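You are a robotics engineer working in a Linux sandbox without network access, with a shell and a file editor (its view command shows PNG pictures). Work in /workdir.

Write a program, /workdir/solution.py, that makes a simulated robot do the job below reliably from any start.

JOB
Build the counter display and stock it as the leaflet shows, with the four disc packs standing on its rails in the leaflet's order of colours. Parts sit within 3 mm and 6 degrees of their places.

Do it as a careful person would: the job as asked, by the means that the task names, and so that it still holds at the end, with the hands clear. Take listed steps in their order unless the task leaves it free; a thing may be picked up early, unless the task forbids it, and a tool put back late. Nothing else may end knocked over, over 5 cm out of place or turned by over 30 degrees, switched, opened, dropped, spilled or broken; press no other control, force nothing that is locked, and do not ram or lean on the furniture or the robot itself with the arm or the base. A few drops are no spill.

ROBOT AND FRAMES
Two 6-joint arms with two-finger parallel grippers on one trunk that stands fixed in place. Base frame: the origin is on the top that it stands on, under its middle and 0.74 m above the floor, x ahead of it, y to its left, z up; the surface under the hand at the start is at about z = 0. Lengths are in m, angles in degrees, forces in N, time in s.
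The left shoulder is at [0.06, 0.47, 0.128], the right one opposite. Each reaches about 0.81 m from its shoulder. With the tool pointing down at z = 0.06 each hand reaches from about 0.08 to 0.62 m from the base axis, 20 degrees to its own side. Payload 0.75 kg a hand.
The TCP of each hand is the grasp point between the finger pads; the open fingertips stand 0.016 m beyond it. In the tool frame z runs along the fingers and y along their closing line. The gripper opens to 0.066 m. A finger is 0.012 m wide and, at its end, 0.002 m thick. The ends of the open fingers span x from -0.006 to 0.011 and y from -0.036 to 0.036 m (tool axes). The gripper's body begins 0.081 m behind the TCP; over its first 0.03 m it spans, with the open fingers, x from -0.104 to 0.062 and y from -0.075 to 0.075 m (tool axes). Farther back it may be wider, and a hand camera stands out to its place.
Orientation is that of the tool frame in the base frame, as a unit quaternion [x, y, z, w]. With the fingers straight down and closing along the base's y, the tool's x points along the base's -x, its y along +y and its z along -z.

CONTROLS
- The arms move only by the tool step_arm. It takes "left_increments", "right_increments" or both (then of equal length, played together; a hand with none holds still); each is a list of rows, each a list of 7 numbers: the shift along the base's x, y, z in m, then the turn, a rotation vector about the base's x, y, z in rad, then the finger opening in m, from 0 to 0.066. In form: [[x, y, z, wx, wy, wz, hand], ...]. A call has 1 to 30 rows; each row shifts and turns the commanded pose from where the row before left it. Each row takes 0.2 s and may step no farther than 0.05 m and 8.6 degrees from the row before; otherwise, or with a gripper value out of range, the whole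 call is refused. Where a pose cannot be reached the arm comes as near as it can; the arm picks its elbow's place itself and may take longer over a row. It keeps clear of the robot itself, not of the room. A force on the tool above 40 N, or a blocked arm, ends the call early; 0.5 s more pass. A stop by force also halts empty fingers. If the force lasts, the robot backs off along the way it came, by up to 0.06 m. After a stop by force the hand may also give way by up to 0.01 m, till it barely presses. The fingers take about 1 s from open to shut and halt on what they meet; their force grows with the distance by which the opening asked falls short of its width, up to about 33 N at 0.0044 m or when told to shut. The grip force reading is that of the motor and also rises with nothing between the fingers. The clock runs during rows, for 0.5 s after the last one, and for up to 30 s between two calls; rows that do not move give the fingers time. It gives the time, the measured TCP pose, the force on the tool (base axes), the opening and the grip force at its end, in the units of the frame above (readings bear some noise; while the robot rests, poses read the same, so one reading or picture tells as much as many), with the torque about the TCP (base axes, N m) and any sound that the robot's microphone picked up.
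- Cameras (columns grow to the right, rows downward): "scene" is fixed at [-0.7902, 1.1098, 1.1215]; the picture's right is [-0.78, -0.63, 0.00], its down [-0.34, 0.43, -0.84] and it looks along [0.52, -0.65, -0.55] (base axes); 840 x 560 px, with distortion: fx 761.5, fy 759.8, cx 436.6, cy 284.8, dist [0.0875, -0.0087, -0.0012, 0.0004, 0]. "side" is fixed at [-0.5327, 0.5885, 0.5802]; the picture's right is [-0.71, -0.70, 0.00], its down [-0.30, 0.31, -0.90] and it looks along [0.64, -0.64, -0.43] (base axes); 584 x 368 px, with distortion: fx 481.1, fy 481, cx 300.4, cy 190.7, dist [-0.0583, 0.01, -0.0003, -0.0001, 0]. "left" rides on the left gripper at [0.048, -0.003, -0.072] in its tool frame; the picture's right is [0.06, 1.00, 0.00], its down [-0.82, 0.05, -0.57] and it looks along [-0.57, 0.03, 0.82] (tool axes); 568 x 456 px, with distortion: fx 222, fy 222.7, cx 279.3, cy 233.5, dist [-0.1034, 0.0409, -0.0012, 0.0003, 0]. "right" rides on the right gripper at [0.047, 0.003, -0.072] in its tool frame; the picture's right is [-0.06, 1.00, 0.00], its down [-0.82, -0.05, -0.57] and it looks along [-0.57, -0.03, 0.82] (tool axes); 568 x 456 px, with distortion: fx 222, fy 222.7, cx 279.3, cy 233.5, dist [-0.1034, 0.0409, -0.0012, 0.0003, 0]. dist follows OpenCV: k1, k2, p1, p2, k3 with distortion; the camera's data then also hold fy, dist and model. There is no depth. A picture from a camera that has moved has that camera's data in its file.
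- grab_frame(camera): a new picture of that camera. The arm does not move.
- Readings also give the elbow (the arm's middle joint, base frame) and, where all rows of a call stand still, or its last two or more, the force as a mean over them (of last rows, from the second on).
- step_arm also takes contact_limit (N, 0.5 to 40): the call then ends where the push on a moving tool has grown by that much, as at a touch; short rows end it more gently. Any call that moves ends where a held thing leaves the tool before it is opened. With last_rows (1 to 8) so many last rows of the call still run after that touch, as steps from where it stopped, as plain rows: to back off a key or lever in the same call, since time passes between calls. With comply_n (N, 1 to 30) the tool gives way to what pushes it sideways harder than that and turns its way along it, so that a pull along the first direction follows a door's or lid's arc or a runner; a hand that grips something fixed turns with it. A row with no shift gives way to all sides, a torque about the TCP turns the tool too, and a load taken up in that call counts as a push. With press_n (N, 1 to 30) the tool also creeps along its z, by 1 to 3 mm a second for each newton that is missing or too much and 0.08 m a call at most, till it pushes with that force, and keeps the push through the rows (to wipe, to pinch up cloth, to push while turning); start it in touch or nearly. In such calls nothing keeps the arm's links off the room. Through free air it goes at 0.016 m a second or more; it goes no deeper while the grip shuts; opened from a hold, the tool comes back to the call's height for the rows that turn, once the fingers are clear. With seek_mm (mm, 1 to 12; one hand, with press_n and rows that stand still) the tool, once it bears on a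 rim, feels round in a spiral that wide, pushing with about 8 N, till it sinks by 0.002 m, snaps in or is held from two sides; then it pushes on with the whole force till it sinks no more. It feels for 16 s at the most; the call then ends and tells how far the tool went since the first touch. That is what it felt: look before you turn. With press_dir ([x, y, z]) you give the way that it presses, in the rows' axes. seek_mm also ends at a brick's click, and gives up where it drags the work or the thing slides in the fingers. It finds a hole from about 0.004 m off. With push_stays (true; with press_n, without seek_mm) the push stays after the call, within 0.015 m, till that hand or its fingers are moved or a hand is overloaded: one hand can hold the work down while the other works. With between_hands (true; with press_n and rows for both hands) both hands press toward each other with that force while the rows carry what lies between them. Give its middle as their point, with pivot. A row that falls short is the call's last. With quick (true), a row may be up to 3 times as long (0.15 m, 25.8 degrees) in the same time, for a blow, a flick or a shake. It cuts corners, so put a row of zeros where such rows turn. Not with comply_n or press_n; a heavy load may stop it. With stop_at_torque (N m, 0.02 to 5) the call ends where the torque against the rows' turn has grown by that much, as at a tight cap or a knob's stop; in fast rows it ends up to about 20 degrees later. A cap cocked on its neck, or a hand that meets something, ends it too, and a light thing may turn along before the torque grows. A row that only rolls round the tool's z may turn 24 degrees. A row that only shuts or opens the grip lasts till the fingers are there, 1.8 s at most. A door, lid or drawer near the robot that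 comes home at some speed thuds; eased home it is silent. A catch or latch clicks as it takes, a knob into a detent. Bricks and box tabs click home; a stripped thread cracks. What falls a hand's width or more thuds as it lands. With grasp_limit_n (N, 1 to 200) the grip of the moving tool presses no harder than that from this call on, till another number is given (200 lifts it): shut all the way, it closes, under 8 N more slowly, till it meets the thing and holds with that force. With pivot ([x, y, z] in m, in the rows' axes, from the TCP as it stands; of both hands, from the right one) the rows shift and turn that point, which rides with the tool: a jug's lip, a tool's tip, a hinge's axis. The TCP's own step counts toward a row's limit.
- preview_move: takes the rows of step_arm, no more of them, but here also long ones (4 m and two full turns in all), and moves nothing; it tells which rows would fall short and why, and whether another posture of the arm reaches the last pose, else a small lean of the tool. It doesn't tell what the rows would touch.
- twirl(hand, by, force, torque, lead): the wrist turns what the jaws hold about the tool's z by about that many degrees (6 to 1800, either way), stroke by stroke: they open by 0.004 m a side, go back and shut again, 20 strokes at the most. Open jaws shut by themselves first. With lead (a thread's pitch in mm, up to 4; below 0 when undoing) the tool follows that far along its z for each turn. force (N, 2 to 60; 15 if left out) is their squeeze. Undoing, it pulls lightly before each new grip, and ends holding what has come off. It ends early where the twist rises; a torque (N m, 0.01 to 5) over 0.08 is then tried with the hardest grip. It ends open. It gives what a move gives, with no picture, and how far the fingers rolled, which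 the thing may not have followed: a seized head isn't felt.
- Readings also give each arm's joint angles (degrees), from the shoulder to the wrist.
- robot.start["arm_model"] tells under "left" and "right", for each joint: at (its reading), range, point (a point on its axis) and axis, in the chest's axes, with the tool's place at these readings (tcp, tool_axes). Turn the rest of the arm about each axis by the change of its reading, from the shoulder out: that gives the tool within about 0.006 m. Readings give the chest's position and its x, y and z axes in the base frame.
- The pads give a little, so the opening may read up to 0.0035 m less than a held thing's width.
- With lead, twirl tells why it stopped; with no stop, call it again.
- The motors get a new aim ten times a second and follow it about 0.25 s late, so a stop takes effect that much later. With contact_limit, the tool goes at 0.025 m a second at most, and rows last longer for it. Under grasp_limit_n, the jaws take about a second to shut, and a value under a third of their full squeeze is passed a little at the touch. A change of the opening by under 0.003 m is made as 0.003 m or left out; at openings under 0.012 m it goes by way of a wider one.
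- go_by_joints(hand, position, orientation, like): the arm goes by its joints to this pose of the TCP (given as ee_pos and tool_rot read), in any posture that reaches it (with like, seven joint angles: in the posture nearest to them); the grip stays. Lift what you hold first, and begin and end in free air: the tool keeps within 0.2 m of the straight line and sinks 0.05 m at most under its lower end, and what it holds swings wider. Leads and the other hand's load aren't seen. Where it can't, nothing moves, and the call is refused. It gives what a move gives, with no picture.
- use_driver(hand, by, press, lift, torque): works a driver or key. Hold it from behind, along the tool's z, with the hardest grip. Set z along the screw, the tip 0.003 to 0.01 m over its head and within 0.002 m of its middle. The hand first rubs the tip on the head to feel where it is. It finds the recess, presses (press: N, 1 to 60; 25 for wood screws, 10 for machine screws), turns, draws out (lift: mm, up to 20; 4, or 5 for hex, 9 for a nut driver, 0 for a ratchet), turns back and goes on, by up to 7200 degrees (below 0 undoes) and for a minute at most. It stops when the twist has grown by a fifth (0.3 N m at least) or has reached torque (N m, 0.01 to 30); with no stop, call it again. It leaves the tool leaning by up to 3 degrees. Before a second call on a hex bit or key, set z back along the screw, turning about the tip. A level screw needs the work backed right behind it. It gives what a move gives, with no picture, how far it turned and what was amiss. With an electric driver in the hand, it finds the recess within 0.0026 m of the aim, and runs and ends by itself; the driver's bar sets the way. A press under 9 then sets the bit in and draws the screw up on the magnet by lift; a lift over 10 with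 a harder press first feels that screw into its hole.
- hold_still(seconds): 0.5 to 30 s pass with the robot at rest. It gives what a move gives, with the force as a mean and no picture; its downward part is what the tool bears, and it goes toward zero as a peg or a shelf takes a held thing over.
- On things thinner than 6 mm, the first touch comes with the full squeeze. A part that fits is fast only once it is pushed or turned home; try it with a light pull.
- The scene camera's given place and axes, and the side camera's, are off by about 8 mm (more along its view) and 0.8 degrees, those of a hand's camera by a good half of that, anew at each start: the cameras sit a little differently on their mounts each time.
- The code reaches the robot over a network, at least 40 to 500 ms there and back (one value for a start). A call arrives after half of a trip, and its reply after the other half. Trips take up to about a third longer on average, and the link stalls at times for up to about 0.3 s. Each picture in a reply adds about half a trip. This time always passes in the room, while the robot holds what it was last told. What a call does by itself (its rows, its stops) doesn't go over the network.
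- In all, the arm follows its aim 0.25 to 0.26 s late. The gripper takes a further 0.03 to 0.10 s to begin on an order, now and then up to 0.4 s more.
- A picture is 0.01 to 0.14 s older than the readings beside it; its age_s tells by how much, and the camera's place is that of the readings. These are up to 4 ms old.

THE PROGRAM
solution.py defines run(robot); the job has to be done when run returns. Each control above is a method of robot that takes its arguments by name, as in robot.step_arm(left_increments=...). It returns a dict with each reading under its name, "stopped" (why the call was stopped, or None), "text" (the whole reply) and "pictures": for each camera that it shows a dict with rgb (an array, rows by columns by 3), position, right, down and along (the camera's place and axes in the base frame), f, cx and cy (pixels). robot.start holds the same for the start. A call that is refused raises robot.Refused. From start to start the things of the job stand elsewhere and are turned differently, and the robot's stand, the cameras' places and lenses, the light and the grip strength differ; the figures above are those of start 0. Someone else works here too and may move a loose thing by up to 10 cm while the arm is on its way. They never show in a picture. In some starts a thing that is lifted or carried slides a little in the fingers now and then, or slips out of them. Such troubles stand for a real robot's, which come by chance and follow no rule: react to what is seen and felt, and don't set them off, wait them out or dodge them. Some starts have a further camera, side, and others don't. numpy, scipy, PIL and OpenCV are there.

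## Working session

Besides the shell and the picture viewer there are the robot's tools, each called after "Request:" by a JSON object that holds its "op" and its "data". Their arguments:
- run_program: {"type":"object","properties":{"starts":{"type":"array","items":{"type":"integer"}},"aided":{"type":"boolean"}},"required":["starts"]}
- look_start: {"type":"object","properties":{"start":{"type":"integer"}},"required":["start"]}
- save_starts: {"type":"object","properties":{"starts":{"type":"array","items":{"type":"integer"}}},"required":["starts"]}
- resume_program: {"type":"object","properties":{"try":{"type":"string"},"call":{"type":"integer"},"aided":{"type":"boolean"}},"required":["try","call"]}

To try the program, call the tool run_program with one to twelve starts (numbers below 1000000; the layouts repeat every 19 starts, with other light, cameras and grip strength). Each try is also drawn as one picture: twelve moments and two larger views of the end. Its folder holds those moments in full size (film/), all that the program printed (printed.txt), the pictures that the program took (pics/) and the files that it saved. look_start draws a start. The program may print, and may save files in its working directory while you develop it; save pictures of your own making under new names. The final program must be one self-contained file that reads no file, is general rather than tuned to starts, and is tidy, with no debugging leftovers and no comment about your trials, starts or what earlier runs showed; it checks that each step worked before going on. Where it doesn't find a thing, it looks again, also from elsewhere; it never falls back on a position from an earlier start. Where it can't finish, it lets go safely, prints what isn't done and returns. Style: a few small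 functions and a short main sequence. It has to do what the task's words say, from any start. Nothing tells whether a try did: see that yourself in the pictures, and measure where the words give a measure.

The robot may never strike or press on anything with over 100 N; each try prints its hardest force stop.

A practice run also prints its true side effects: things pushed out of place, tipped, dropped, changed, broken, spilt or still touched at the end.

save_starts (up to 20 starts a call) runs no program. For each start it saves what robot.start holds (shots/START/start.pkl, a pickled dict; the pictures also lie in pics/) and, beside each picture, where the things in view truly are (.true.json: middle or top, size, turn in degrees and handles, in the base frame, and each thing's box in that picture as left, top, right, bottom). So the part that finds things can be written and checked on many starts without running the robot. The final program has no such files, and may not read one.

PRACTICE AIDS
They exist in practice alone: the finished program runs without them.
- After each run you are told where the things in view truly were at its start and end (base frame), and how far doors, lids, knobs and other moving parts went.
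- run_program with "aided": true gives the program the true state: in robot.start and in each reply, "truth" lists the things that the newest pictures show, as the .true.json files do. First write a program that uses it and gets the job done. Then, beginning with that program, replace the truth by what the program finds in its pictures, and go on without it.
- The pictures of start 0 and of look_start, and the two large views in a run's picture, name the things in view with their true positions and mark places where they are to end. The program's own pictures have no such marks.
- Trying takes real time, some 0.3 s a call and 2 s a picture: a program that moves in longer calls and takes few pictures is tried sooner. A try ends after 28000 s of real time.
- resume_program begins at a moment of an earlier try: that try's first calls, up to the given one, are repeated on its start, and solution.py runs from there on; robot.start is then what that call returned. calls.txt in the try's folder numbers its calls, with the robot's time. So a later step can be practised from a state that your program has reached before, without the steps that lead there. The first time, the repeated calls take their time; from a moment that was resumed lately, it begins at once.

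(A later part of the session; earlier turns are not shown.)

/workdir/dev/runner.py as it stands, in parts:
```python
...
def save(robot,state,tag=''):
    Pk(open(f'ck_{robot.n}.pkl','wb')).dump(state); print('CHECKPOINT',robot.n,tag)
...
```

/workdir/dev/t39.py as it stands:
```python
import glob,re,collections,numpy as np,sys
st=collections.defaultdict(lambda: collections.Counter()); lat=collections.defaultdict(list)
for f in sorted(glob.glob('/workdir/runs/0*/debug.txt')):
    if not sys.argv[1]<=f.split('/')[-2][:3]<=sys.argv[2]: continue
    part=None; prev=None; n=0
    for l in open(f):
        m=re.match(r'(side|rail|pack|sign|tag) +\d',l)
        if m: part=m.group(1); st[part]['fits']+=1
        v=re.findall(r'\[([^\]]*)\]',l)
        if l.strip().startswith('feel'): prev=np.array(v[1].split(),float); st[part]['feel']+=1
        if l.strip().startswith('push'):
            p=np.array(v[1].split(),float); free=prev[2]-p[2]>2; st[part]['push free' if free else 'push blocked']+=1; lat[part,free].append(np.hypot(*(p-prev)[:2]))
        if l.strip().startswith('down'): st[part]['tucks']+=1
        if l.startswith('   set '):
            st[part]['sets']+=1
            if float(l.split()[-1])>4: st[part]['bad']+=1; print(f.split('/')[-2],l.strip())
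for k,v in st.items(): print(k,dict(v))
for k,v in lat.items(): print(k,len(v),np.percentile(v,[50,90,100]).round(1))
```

```bash
cd /workdir; python3 dev/t39.py 042 042; for r in 042_start111 042_start110; do grep -n "^sign" -A175 runs/$r/debug.txt | cut -c1-130 | awk '/fit 8/{exit} {print}' | grep -v "pick" | sed 's/  */ /g; s/^[0-9]*-//'; done
```

```text
042_start111 set sign [-0.8  0.1 26.8 -0.1  0.2 -0. ] 27.1
042_start111 set sign [-1.3  0.4 24.9  0.5  0.5  0. ] 26.0
042_start111 set sign [ 1.  -1.  21.5 -1.  -1.3  0. ] 24.1
042_start111 set sign [-3.6 -0.7 11.7 -0.9 -0.   0.1] 12.1
042_start111 set sign [-2.4  5.  20.7  3.6  0.3  0.3] 21.3
side {'fits': 12, 'tucks': 12, 'sets': 12}
rail {'fits': 12, 'feel': 52, 'sets': 12, 'push free': 3}
pack {'fits': 24, 'feel': 82, 'sets': 24, 'push free': 2}
sign {'fits': 7, 'feel': 70, 'push free': 3, 'sets': 11, 'push blocked': 20, 'bad': 5}
tag {'fits': 6, 'tucks': 6}
('sign', np.True_) 3 [3.1 4.1 4.4]
('rail', np.True_) 3 [2.2 2.6 2.7]
('sign', np.False_) 20 [2.3 3.5 4.9]
('pack', np.True_) 2 [3.7 5.5 6. ]
163:sign 0.64 left 0.87 grip 1 left 0.74 grip 1 60 44
 shut [-1. 0. 1.8 0. -0.2 0.1] 0.0028
 approach [100, 70]
 display 0.77 [-0.1 0.8 0. -0. -0. 0. ] 0.78 [-0. -0. -0.]
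 display 0.67 [ 0.2 -0.5 -0.1 -0.1 -0. -0.2] 0.76 [-0.2 -0.3 0.3] 0.67 [ 1.9 -0.1 0.2]
 grip 0.54 [ 0.9 0.3 1.5 -1.5 -1.3 0.1]
 feel [0. 0.] [ 2. 1.8 39.7 0.3 -0.8 0.2] 0
 push [0. 0.] [-0.7 1.8 39.4 0.9 -0.7 0.4]
 feel [-0.1 -0.2] [-3. -0.4 25.9 -0.3 1. -0. ] 3.4
 feel [-0.1 -0.2] [-0.6 0.5 25.7 0.3 -0.2 -0.1] 0.0
 push [-0.1 -0.2] [-0.5 0.8 25.3 0.4 -0.2 0.1]
 feel [ 0.2 -1. ] [ 1. 0.5 25.2 0.7 -0.5 -0. ] 2.4
 push [ 0.2 -1. ] [-0.5 1.1 25.1 0.8 -0.5 0.2]
 feel [-0.1 -1.3] [ 1.4 0.4 25. 0.7 -0.7 -0.1] 4.0
 push [-0.1 -1.3] [-0.6 0.7 24.9 0.7 -0.5 0.5]
 display 0.69 [-0.4 -0.1 -0.3 -0.1 -0. 0.1] 0.74 [ 0. -0. -0.1] 0.70 [ 2.1 -0.2 0.5]
 grip 0.54 [-0.2 -0.3 1.7 -0.6 0. 0.1]
 set sign [-0.8 0.1 26.8 -0.1 0.2 -0. ] 27.1
 display 0.66 [-0.4 -0.1 0.3 -0. -0.1 0. ] 0.67 [-0.5 0.2 1. ] 0.70 [ 1.2 -0.2 0.7]
 grip 0.53 [ 2. 0.1 -1.6 0.1 -0.6 -0.3]
 feel [0. 0.] [ 1.3 -0.1 34.9 0.1 -0.3 -0.2] 0
 feel [0. 0.] [ 0.9 -0.3 32. 0.2 -0.4 -0.4] 0.9
 feel [0. 0.] [ 0.2 0.2 25.8 0.2 -0.4 -0.2] 2.0
 feel [0. 0.] [ 1.4 1.4 25.2 0.6 -0.9 0.2] 1.4
 push [0. 0.] [ 0.1 0.5 25.2 0.8 -0.7 -0.1]
 feel [-0.2 -0.4] [ 1.9 0.9 24.7 0.6 -1. -0. ] 3.6
 push [-0.2 -0.4] [-0.9 0.9 25.1 0.6 -0.7 0.2]
 feel [-0.4 -0.6] [ 0.8 0.6 25. 0.6 -1. -0.2] 4.0
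 push [-0.4 -0.6] [-0.7 0.6 24.8 1. -0.9 0. ]
 feel [-0.5 -1. ] [ 0.8 0.3 24.8 0.8 -1.2 0.1] 4.0
 push [-0.5 -1. ] [-1.7 0.4 24.9 0.9 -0.9 0.1]
 display 0.62 [-1.1 0. 0.3 0.1 -0.1 0. ] 0.61 [0.1 0.1 0.2] 0.69 [0. 0.1 0.8]
 grip 0.57 [ 0.2 0.2 0.4 0.3 0.5 -0.2]
 set sign [-1.3 0.4 24.9 0.5 0.5 0. ] 26.0
 display 0.64 [ 0.5 -0.4 -0.5 -0.1 0. 0.1] 0.69 [ 0.1 0.1 -0.4] 0.59 [-0.1 -0.5 -1. ]
 grip 0.54 [ 0.4 -1.4 -0.4 -1.2 0.2 0.5]
 feel [0. 0.] [ 1. -1. 31.5 0. -0.2 -0.3] 0
 feel [0. 0.] [ 1.1 -0.3 26.4 0.1 -0.2 -0.2] 0.0
 feel [0. 0.] [ 0.9 -0.2 25.3 0.1 -0.2 -0.2] 0.0
 push [0. 0.] [ 0.5 0.6 25. 0.4 -0.4 0.1]
 feel [-0.6 0.5] [ 2. 0.8 25. 0.1 -0.9 -0.2] 2.0
 push [-0.6 0.5] [-0.9 0.7 24.8 0.3 -0.5 0. ]
 feel [-0.9 -0.1] [ 3.3 0.8 24.4 0.4 -1.4 -0.4] 3.9
 push [-0.9 -0.1] [-1.6 0.1 24.9 0.3 -0.7 0.2]
 feel [-1. -0.1] [ 1.5 0.4 24.5 0.3 -1.3 -0.3] 4.0
 push [-1. -0.1] [-0.1 1. 24.7 0.4 -0.9 0.3]
 display 0.66 [-0.2 0.5 0.2 -0.1 -0. 0.2] 0.64 [-0.6 0.1 1.2] 0.83 [-0.1 -0.2 0.3]
 grip 0.46 [ 1. -1.1 -2.9 -1.2 -1.2 -0. ]
 set sign [ 1. -1. 21.5 -1. -1.3 0. ] 24.1
Looking again, as the sign did not go in.
CHECKPOINT 492 trouble
TROUBLE 492 8 the sign did not go in
 display 0.79 [ 1.2 0. 0.5 0. 0.1 -0. ] 0.80 [-0. -0. 0.2]
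 inspected pack 0.9 [ 0.6 -0.2 0.2 0.3 0.4 0.2] 0.9
 inspected pack 0.95 [ 0.9 -0.2 0.4 -0.2 0.4 0.4] 1.2
 inspected pack 0.86 [ 0.4 -0.1 -0.6 0.9 0.5 0.5] 0.9
 inspected pack 0.9 [-0.6 -0.1 -0.2 -0.3 0.3 0.1] 0.8
222:sign 0.74 left 1.00 grip 1 left 0.74 grip 1 1 44
 approach [100, 70]
 display 0.79 [-1.2 0.4 -0.1 -0. 0. -0.1] 0.79 [ 0.1 -0.1 -0.3]
 display 0.74 [-0.3 -0.2 -0.1 -0. -0.1 0.1] 0.73 [ 0.1 -0.1 -0.4] 0.83 [ 1.1 -0. 0.8]
 grip 0.57 [-0.1 2.6 2.6 2.5 1.2 0. ]
 feel [0. 0.] [-0.1 0.4 31. -0. -0.2 -0. ] 0
 feel [0. 0.] [-1.1 0.5 25.3 0.3 0.1 -0.1] 0.0
 feel [0. 0.] [ 2.4 0.1 23.9 0.7 -0.6 -0.2] 0.0
 push [0. 0.] [ 1.9 0.5 23.9 0.9 -0.8 -0.1]
 feel [-0.4 0. ] [ 3.2 1.2 23.6 0.5 -1.3 0.2] 1.8
 push [-0.4 0. ] [ 0.6 1.1 23.7 0.7 -1. 0.4]
 feel [-0.4 -0.1] [ 2.2 0.5 23.7 0.7 -1.1 -0.1] 3.7
 push [-0.4 -0.1] [-0.8 0.6 23.8 0.7 -0.9 0. ]
 feel [-0.6 -0.3] [ 2.8 0.8 23.6 0.8 -1.5 -0.1] 4.0
 push [-0.6 -0.3] [-0.6 0.8 23.6 0.9 -1. 0.1]
 display 0.55 [-1.1 -0.2 0.2 0. -0. -0.1] 0.57 [0.1 0. 0.2] 0.64 [ 0.3 -1.6 -3.9]
 grip 0.62 [ -3.1 -2.1 -11.6 -1.3 -0.2 -0.2]
 set sign [-3.6 -0.7 11.7 -0.9 -0. 0.1] 12.1
 display 0.68 [ 1.6 0.2 -0.2 0. 0. 0. ] 0.73 [-0.2 -0.7 -1.2] 0.78 [0.5 0.2 0.1]
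 grip 0.7 [ 2.2 -2.3 -5.2 -1.9 -0.4 -0.1]
 feel [0. 0.] [ 1. 0.1 31.2 0.4 -0.2 -0.1] 0
 feel [0. 0.] [ 0.8 -0.2 26.2 0.4 -0.2 -0.5] 0.0
 feel [0. 0.] [ 2.6 0.5 26.2 0.4 -0.9 -0.1] 0.0
 push [0. 0.] [ 1. 1.2 26.2 0.8 -1.1 0.1]
 feel [-0.3 -0.1] [ 2. 0.5 26.2 0.6 -1.1 0.1] 2.5
 push [-0.3 -0.1] [ 0.1 0.7 26. 0.9 -0.9 0.4]
 feel [-0.6 -0.3] [ 2.4 0.2 25.8 0.5 -1.6 -0.2] 4.0
 push [-0.6 -0.3] [-0.3 0.4 25.8 0.8 -1. 0.2]
 feel [-0.7 -0.3] [ 2.7 0.3 25.5 0.7 -1.6 -0.1] 4.0
 push [-0.7 -0.3] [-1.2 0.6 25.6 0.7 -0.9 0.1]
 display 0.65 [-0.6 0. -0.1 0.1 -0. 0.2] 0.62 [-0. 0. -0.2] 0.74 [ 0.8 -0.3 0.6]
 grip 0.84 [-1. 3.3 -5.2 3.1 0.3 0.1]
 set sign [-2.4 5. 20.7 3.6 0.3 0.3] 21.3
 display 0.73 [ 1.3 0.3 -0.1 -0.1 0.2 -0.1] 0.75 [-0.4 -0.2 -0.4] 0.83 [ 0.6 -0.3 0.9]
 grip 0.73 [ 1.3 -0.7 1.2 -0.8 -0.5 0.1]
 feel [0. 0.] [ 0. -0.6 25.8 -0.3 0.4 -0.2] 0
 feel [0. 0.] [ 1. -0.8 19.9 -0.1 -0. -0.2] 0.0
 feel [0. 0.] [ 0.6 -1.6 13.1 -0.3 0.1 -0.5] 0.0
 feel [0. 0.] [ 0.3 -1.5 5.5 -0.2 -0.1 -0.4] 0.0
 feel [0. 0.] [ 0.3 -0.7 2.1 0.1 -0.1 -0.4] 0.0
 display 0.7 [-0.2 -0.1 -0.1 -0.1 0.1 0. ] 0.74 [-0.3 -0.1 0.1] 0.74 [ 1. -0.3 0.8]
 grip 0.84 [-1.3 -0.1 -1.7 -0.1 0.3 -0.3]
 set sign [-0.4 0.2 0.3 0.1 0. -0. ] 0.5
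 display 0.57 [ 1.1 -0.1 -0.1 0.2 -0.1 0.2] 0.75 [-2.4 0.1 -1. ] 0.79 [-0. 0. 0.6]
 inspected sign 0.87 [-0.5 0.3 0.2 0.2 -0. -0.1] 0.6
165:sign 0.76 left 0.87 grip 8 left 0.87 grip 8 60 32
 shut [-2.2 -0.3 -0.4 -0.2 -0.6 -0.2] 0.0027
 approach [130, 100, 70]
 display 0.67 [ 0.1 0.5 -0. 0. 0. 0.1] 0.67 [ 0.1 -0.1 -0.3]
 display 0.68 [ 0. 0.1 -0.1 -0. -0. -0.3] 0.64 [-0.3 -0.4 0.4] 0.84 [ 0.6 0.1 -0.2]
 grip 0.83 [-0.6 -0.1 0.2 -0.1 -0.5 -0.1]
 feel [0. 0.] [-0.6 0.1 34.6 0. 0.3 -0. ] 0
 feel [0. 0.] [-0.1 -0.1 29.3 -0.2 0.1 -0.3] 0.8
 feel [0. 0.] [ 0.2 -1. 25.4 -0.4 0.2 -0.1] 0.6
 feel [0. 0.] [-0.5 -0.8 21.4 -0.4 0.3 -0.3] 1.2
 feel [0. 0.] [-0.5 -0.4 16.3 -0.5 0.3 -0.2] 1.7
 feel [0. 0.] [-0.9 -0.2 11.9 -0.5 0.3 -0.2] 1.7
 feel [0. 0.] [-0.5 -0.3 7.1 -0.6 0.1 -0.4] 2.0
 feel [0. 0.] [-1. -0.3 0.1 -0.3 0.3 -0.1] 2.0
 display 0.67 [ 0. -0.5 0.2 -0. -0.1 0.2] 0.63 [-0. 0.3 0.2] 0.82 [ 0.3 -0.3 -0.3]
 grip 0.79 [ 0.1 0.5 1.7 0.1 -0.3 0.1]
 set sign [ 0. -0.3 1.7 0.2 -0.4 -0. ] 2.5
 display 0.59 [-0.7 0.3 -0.4 -0.2 -0.1 -0.2] 0.65 [ 0.2 -0.8 -0.9] 0.78 [1.9 0.3 0.2]
 inspected sign 0.8 [ -0. 0.3 -0.3 -0. 0.5 -179.8] 0.7
```

```bash
cd /workdir && ls runs/042_start111/my | grep sign | head -20 | tr '\n' ' '; python3 - <<'EOF'
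from PIL import Image
import numpy as np,glob
fs=sorted(glob.glob('runs/042_start111/my/*_sign.jpg'))
ims=[np.array(Image.open(f)) for f in (fs[1],fs[3])]
Image.fromarray(np.vstack(ims)).save('v/a.png')
EOF
grep -h "  grip " runs/04[12]*/debug.txt | awk '{print $2}' | sort -n | head -30 | tr '\n' ' '; grep -h "  grip " runs/04[12]*/debug.txt | wc -l
```

```text
109_sign rest.jpg 110_sign.jpg 115_sign.jpg 116_sign.jpg 117_sign.jpg 119_sign.jpg 120_sign.jpg 121_sign.jpg 125_sign.jpg 126_sign.jpg 127_sign.jpg 131_sign.jpg 132_sign.jpg 133_sign.jpg 137_sign.jpg 138_sign.jpg 139_sign.jpg 143_sign.jpg 144_sign.jpg 145_sign.jpg 0.46 0.51 0.53 0.54 0.54 0.54 0.57 0.57 0.57 0.58 0.58 0.59 0.59 0.59 0.61 0.61 0.62 0.62 0.63 0.63 0.63 0.63 0.63 0.63 0.63 0.63 0.63 0.64 0.64 0.64 262
```

View /workdir/v/a.png

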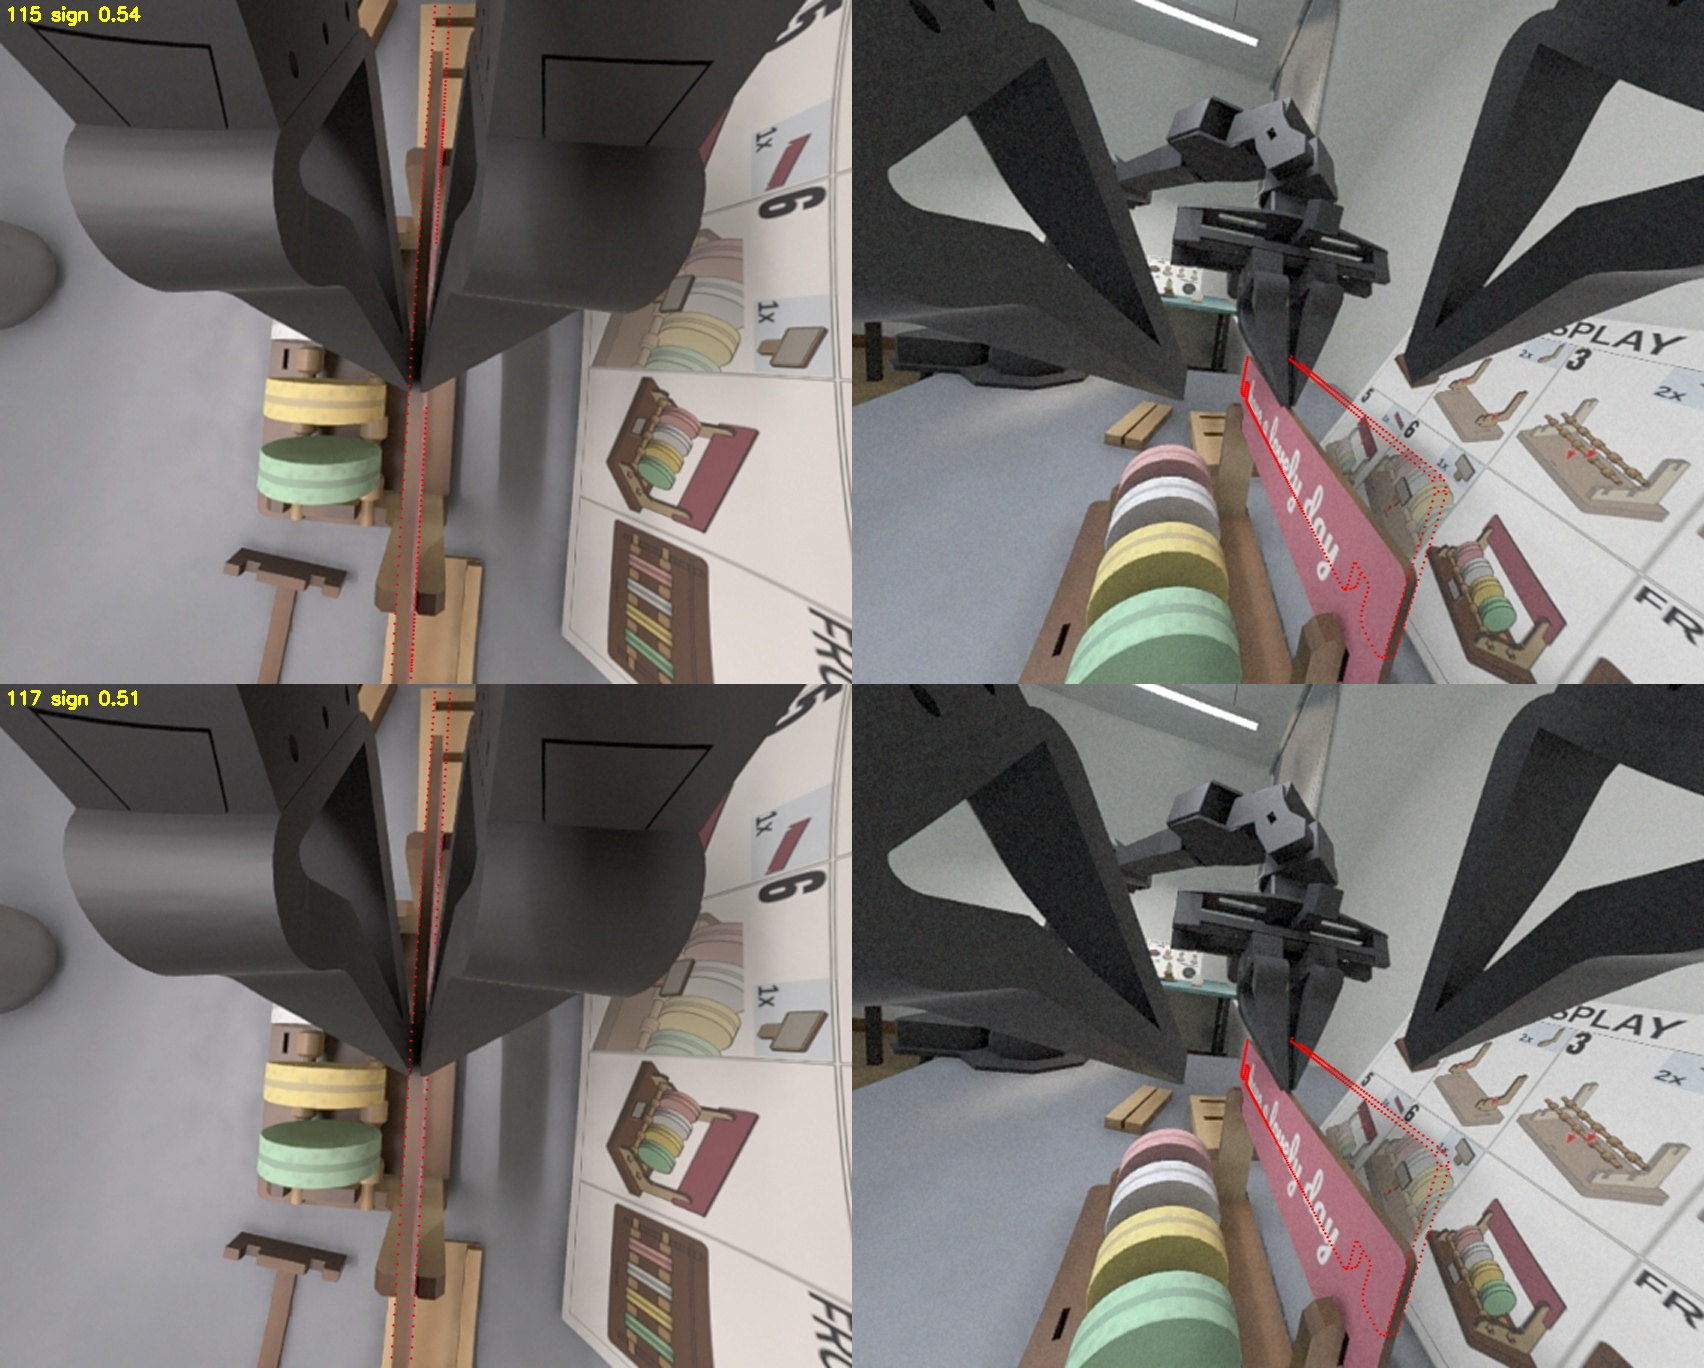

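```bash
cd /workdir; wc -l src/*.py; cat src/j_handle.py
```

```text
  191 src/a_geom.py
   58 src/b_parts.py
  174 src/c_vision.py
   58 src/d_kin.py
  212 src/e_arm.py
   50 src/f_calib.py
  186 src/g_find.py
  191 src/h_plan.py
  211 src/i_bench.py
  264 src/j_handle.py
  226 src/k_job.py
 1821 total


# ---------------------------------------------------------------- handling parts

LEAN = 12
PRESS = np.array([0, 0, -2.0])
# A tab's leading corners; how far it tips lengthwise; its depths and leans, and the depth that each must reach.
TABS = {SIDE: ([turn("z", a) @ shift(4.5, 0, -15) for a in (0, 180)], 0,
               [(4, LEAN, 1.5), (5, 0, 3), (10, 0, 7), (15, 0, 11)]),
        TAG: ([turn("z", -90) @ np.diag([1, s, 1, 1]) @ shift(2, 6.5, -15) for s in (1, -1)], 10,
              [(5, 8, 2), (8, 6, 3.5)])}
# The height at which a part meets its opening, and the half length and half width of that.
OPENINGS = {RAIL: (21, 2.5, 3), DISC: (14, 3, 4), SIGN: (38, 1.4, 1.1)}


def show(T): return (offset(T) / spread(1, 1, 1, 1, 1, 1)).round(1)  #D
def close_on(arm, part, place, grip):
    """Slides the open fingers over a part and shuts them."""
    tool = place @ grip.tool
    arm.settle(tool @ shift(z=-32), 0.0015)
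    arm.slide(tool, force=PRESS * (grip.flat and part.middle[2] < 0.06))
    arm.grasp(0.0)
    error = offset(inv(tool) @ arm.tool)
    print("      shut", show(inv(tool) @ arm.tool), arm.opening)  #D
    if not arm.holds(grip.width):
        arm.grasp(grip.loose)
        raise Trouble(f"the fingers missed the {part.name}")
    arm.load, arm.chosen, arm.grip, part.carrier = part, grip, grip.tool @ nudge(error * [1, 0, 1, 0, 1, 0]), None


def let_go(arm):
    """Takes the strain out of the arm, opens the fingers and draws them back."""
    arm.load, arm.side = None, np.zeros(6)
    arm.slide(arm.tool)
    away = arm.tool @ BACK
    arm.grasp(arm.chosen.snug)
    arm.slide(away)


def pick(bench, part, hold):
    """Grips a part where it stands and lifts it clear."""
    arm, grip = hold.arm, hold.grip
    bench.park(bench.other(arm))
    part.pose, arm.asked = hold.place, grip.loose
    bench.travel(arm, arm.model.joints(part.pose @ grip.tool @ BACK))
    before = part.pose  #D
    pictures = [arm.look()]
    for thing, sizes in ((part.carrier or part, spread(4, 4, 0.5, 0.4, 0.4, 2)),
                         (part, spread(1.5, 1.5, 0.3, 1, 1, 1))):
        match = refine(pictures, bench.group(thing), sizes, bench.around(arm, *bench.group(thing)))
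        print("   pick", thing.name, round(match, 2), show(inv(before) @ part.pose))  #D
        if match < FAIR:
            raise Missing(thing)
    close_on(arm, part, part.pose, grip)
    arm.slide(shift(z=HOVER[part.shape]) @ arm.tool, speed=0.5)


def miss(part, goal):
    """How far the farthest point of a part lies from where it belongs."""
    points = carry(inv(goal) @ part.pose, part.shape.points[::5])
    return np.abs(part.shape.distance(points)).max()


def realign(pictures, things, frame, firm, loose, others):
    """The match and the motion of things that may have slid; searches wider in the loose directions till it is good."""
    best = 0.0, np.eye(4)
    for slack, handicap in ((1, 0), (3, 0.06), (8, 0.12)):
        motion, match, _ = align(pictures, things, doubt(frame, firm + slack * loose), others)
        if match - handicap > best[0]:
            best = match - handicap, motion
        if best[0] > GOOD + 0.06:
            break
    return best


def see_grip(bench, arm, pictures):
    """Sees how the part lies in the fingers."""
    part = arm.load
    before = part.pose  #D
    match, motion = realign(pictures, [part], arm.tool @ shift(5, 0, 10), spread(0, 1, 0, 1, 0, 1),
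                            spread(1.5, 0, 1.5, 0, 2.5, 0), bench.without(part) + bench.hands())
    print("      grip", round(match, 2), show(inv(before) @ motion @ part.pose))  #D
    if match < FAIR:
        raise Trouble(f"the {part.name} was not seen in the fingers")
    part.pose = motion @ part.pose
    arm.grip = inv(part.pose) @ arm.tool


def see_display(bench, pictures):
    """Sees where the display stands, and corrects each picture's camera by what it shows of it."""
    display = bench.group(bench.base)
    frame = [thing for thing in display if thing.shape is not DISC]
    others = bench.without(*frame) + bench.hands()
    before = bench.base.pose  #D
    match, motion = realign(pictures, frame, bench.base.pose, spread(0, 0, 0.3, 0.1, 0.1, 0),
                            spread(2, 2, 0, 0, 0, 1), others)
    moved = [Thing(thing.name, thing.shape, motion @ thing.pose) for thing in frame]
    fits = [align([p], moved, doubt(p.camera, spread(1.3, 1.3, 1.3, 0.3, 0.3, 0.3)), others, 20) for p in pictures]
    print("      display", round(match, 2), show(inv(before) @ motion @ before), *[f"{m:.2f} {show(inv(before) @ T @ before)[:3]}" for T, m, _ in fits])  #D
    if max(match for _, match, _ in fits) < FAIR + 0.05 or miss(moved[0], bench.base.pose) > 0.015:
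        raise Missing(bench.base)
    move(display, motion)
    for picture, (error, match, _) in zip(pictures, fits):
        if match > FAIR:
            picture.camera = inv(error) @ picture.camera
    return pictures


def hand_over(bench, giver, taker, place, likeness):
    """Passes the held part from one hold to the other at a place in the air."""
    part, grip = giver.arm.load, taker.grip
    bench.park(taker.arm)
    bench.travel(giver.arm, giver.arm.model.joints(place @ giver.arm.grip))
    taker.arm.asked = grip.loose
    bench.travel(taker.arm, taker.arm.model.joints(part.pose @ likeness @ grip.tool @ BACK))
    see_grip(bench, giver.arm, bench.look())
    close_on(taker.arm, part, part.pose @ likeness, grip)
    let_go(giver.arm)
    bench.park(giver.arm)


def lay_down(bench, arm):
    """Lowers the held part onto a free spot of the table and lets it go there."""
    things = bench.around(arm)
    for x, y, yaw in RANDOM.uniform((120, -350, -180), (480, 350, 180), (2000, 3)):
        tool = shift(x, y) @ turn("z", yaw) @ pose(arm.tool[:3, :3])
        points = carry(tool @ inv(arm.grip), arm.load.shape.points[::3])
        raised = pose(place=(0, 0, -points[:, 2].min()))
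        tool, points = raised @ tool, carry(raised, points)
        if distance(points, things) > 0.025 and ease(arm, [(tool, WIDE), (tool @ BACK, WIDE)], things) > 0.2:
            bench.travel(arm, arm.model.joints(shift(z=50) @ tool))
            arm.slide(tool, speed=0.5)
            return let_go(arm)
    raise Trouble(f"there is no room to lay the {arm.load.name} down")


def leaned(corner, tip, x=0, y=0, depth=0, lean=LEAN, yaw=0):
    """The pose, from its place, of a part that leans about a corner of its tab."""
    return (corner @ shift(x, y * tip / 10, 15 - depth) @ turn("z", yaw) @ turn("y", lean)
            @ turn("x", -tip * (lean == LEAN)) @ inv(corner))


def tuck_in(bench, arm, goal):
    """Leans a part so that a corner of its tab finds the slot, draws that corner to the wall and rights the part."""
    corners, tip, stages = TABS[arm.load.shape]

    def at(*stage):
        return goal @ leaned(corner, tip, *stage) @ arm.grip

    def where(t):  #D
        print("      " + t, show(inv(corner) @ shift(z=-15) @ inv(goal) @ arm.load.pose @ corner))  #D

    scores = []
    for corner in corners:
        scores.append(ease(arm, [(at(0, 0, depth), arm.opening) for depth in (4, -4)], bench.around(arm)))
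    corner = corners[np.argmax(scores)]
    drag = PRESS + (goal @ corner)[:3, :2] @ [1.5, tip / 10]
    arm.settle(at(-2.5, -4, -5), 0.0015)
    arm.slide(at(-2.5, -4, 2), speed=0.5, force=PRESS)
    where("down")  #D
    arm.slide(*[at(*xy, 3) for xy in np.linspace((-2.5, -4), (0.3, 0.5), 6)], force=drag)
    where("drag")  #D
    arm.slide(*[at(0.3, 0.5, 4, LEAN, yaw) for yaw in (1, 2, 0, -2, 0, 1, -1, 0)], force=drag)
    where("yaw")  #D
    for depth, lean, needed in stages:
        arm.slide(at(0.3, 0, depth, lean), force=PRESS + (drag - PRESS) * (lean > 6))
        where("deeper")  #D
        if (inv(goal) @ arm.load.pose @ corner)[2, 3] > -needed * MM:
            return False
    return True


def feel_in(arm, goal):
    """Lowers a part step by step; where a push does not help, it is lifted and tried where the opening may still be."""
    def at(z, yaw=0):
        return goal @ shift(*(aim + bias), z) @ turn("z", yaw) @ arm.grip

    def reached():
        return (inv(goal) @ arm.load.pose)[:3, 3] / MM

    height, *window = OPENINGS[arm.load.shape]
    spots = np.stack(np.meshgrid(*[np.arange(-4, 4.01, 0.1)] * 2), -1)
    chance, aim, bias, lag, bumps = np.exp(-0.5 * ((spots / 1.3) ** 2).sum(2)), np.zeros(2), np.zeros(2), 0, 0
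    arm.settle(at(height))
    for left in range(height // 5 + 8, -1, -1):
        target = max(height - 5, -2)
        arm.slide(at(target - lag), speed=0.7)
        *landed, height = reached()
        print("      feel", aim.round(1), show(inv(goal) @ arm.load.pose), round(lag, 1))  #D
        bias = np.clip(bias + 0.35 * (aim - landed), -2.5, 2.5)
        lag = np.clip(lag + 0.5 * (height - max(target, 0)), 0, 4)
        if height > max(target, 0) + 2.5:
            arm.slide(*[at(target - lag, yaw) for yaw in (0, 0.6, -0.6, 0)], force=PRESS)
            height = reached()[2]
            print("      push", aim.round(1), show(inv(goal) @ arm.load.pose))  #D
        bumped = height > max(target, 0) + 2.5
        bumps += bumped
        if not left or bumps > 3 or height < 2.5 and abs(reached()[0]) < 1:
            break
        if bumped:
            for tried, weight in ((landed, 0.85), (aim, 0.15)):
                chance *= 1 - weight * np.exp(-0.5 * (((spots - tried) / window) ** 2).sum(2))
            aim = spots.reshape(-1, 2)[cv2.GaussianBlur(chance, (0, 0), 7 * window[0], None, 7 * window[1]).argmax()]
        elif height < 2.5:
            aim = np.zeros(2)
        else:
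            continue
        arm.slide(shift(z=2.5) @ arm.tool, at(height + 2.5))
        height += 1
    arm.slide(goal @ shift(*reached()[:2], max(height - 2.5, 0)) @ arm.grip, force=PRESS)


def insert(bench, arm, place):
    """Tries to put the held part in; returns whether it can be let go, which for the tag is half in."""
    part = arm.load
    if part.shape not in TABS:
        feel_in(arm, bench.base.pose @ place)
    elif not tuck_in(bench, arm, bench.base.pose @ place):
        return False
    elif part.shape is TAG:
        return True
    see_grip(bench, arm, see_display(bench, bench.look()))
    goal = bench.base.pose @ place
    print("   set", part.name, show(inv(goal) @ part.pose), round(miss(part, goal) / MM, 1))  #D
    return miss(part, goal) < 0.004 and (part.shape is not DISC or abs((inv(goal) @ part.pose)[0, 3]) < 0.0018)


def approach(bench, arm, place):
    """Stops high over the display, sees that it still stands there, and brings the held part down over its place."""
    def above(height):
        return shift(z=height) @ bench.base.pose @ place @ entry(arm.load.shape) @ arm.grip

    watcher, hover = bench.other(arm), HOVER[arm.load.shape]
    bench.park(watcher)
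    heights = [height for height in (130, 100, 70) if ease(arm, [(above(height), WIDE)], bench.around(arm)) > 0.2]
    print("      approach", heights)  #D
    bench.travel(arm, arm.model.joints(above(max(heights, default=hover))))
    try:
        see_display(bench, [arm.look()])
    except Missing:
        bench.watch(watcher, [bench.base], 20)
        see_display(bench, [watcher.look()])
        bench.park(watcher)
    bench.travel(arm, arm.model.joints(above(hover)))


def set_in(bench, arm, place):
    """Sets the held part into its place on the base while the other hand's camera watches."""
    approach(bench, arm, place)
    part, base, hover = arm.load, bench.base, HOVER[arm.load.shape]
    tool = base.pose @ place @ entry(part.shape) @ arm.grip
    corners, tip, _ = TABS.get(part.shape, ([], 0, []))
    ahead = [tool, tool @ BACK] + [base.pose @ place @ leaned(corner, tip) @ arm.grip for corner in corners]
    swept = [thing for T in ahead for thing in arm.body(arm.model.joints(T), arm.chosen.snug)]
    for choice in (120, 20, 20):
        bench.watch(bench.other(arm), [part], choice, swept)
        see_grip(bench, arm, see_display(bench, bench.look()))
        if insert(bench, arm, place):
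            let_go(arm)
            part.pose = base.pose @ place
            return
        level = min(miss(part, base.pose @ place) / MM, hover)  # A part that is lifted askew takes others with it.
        arm.slide(*[shift(z=z) @ base.pose @ place @ arm.grip for z in (level, hover)], speed=0.5)
    raise Trouble(f"the {part.name} did not go in")
```

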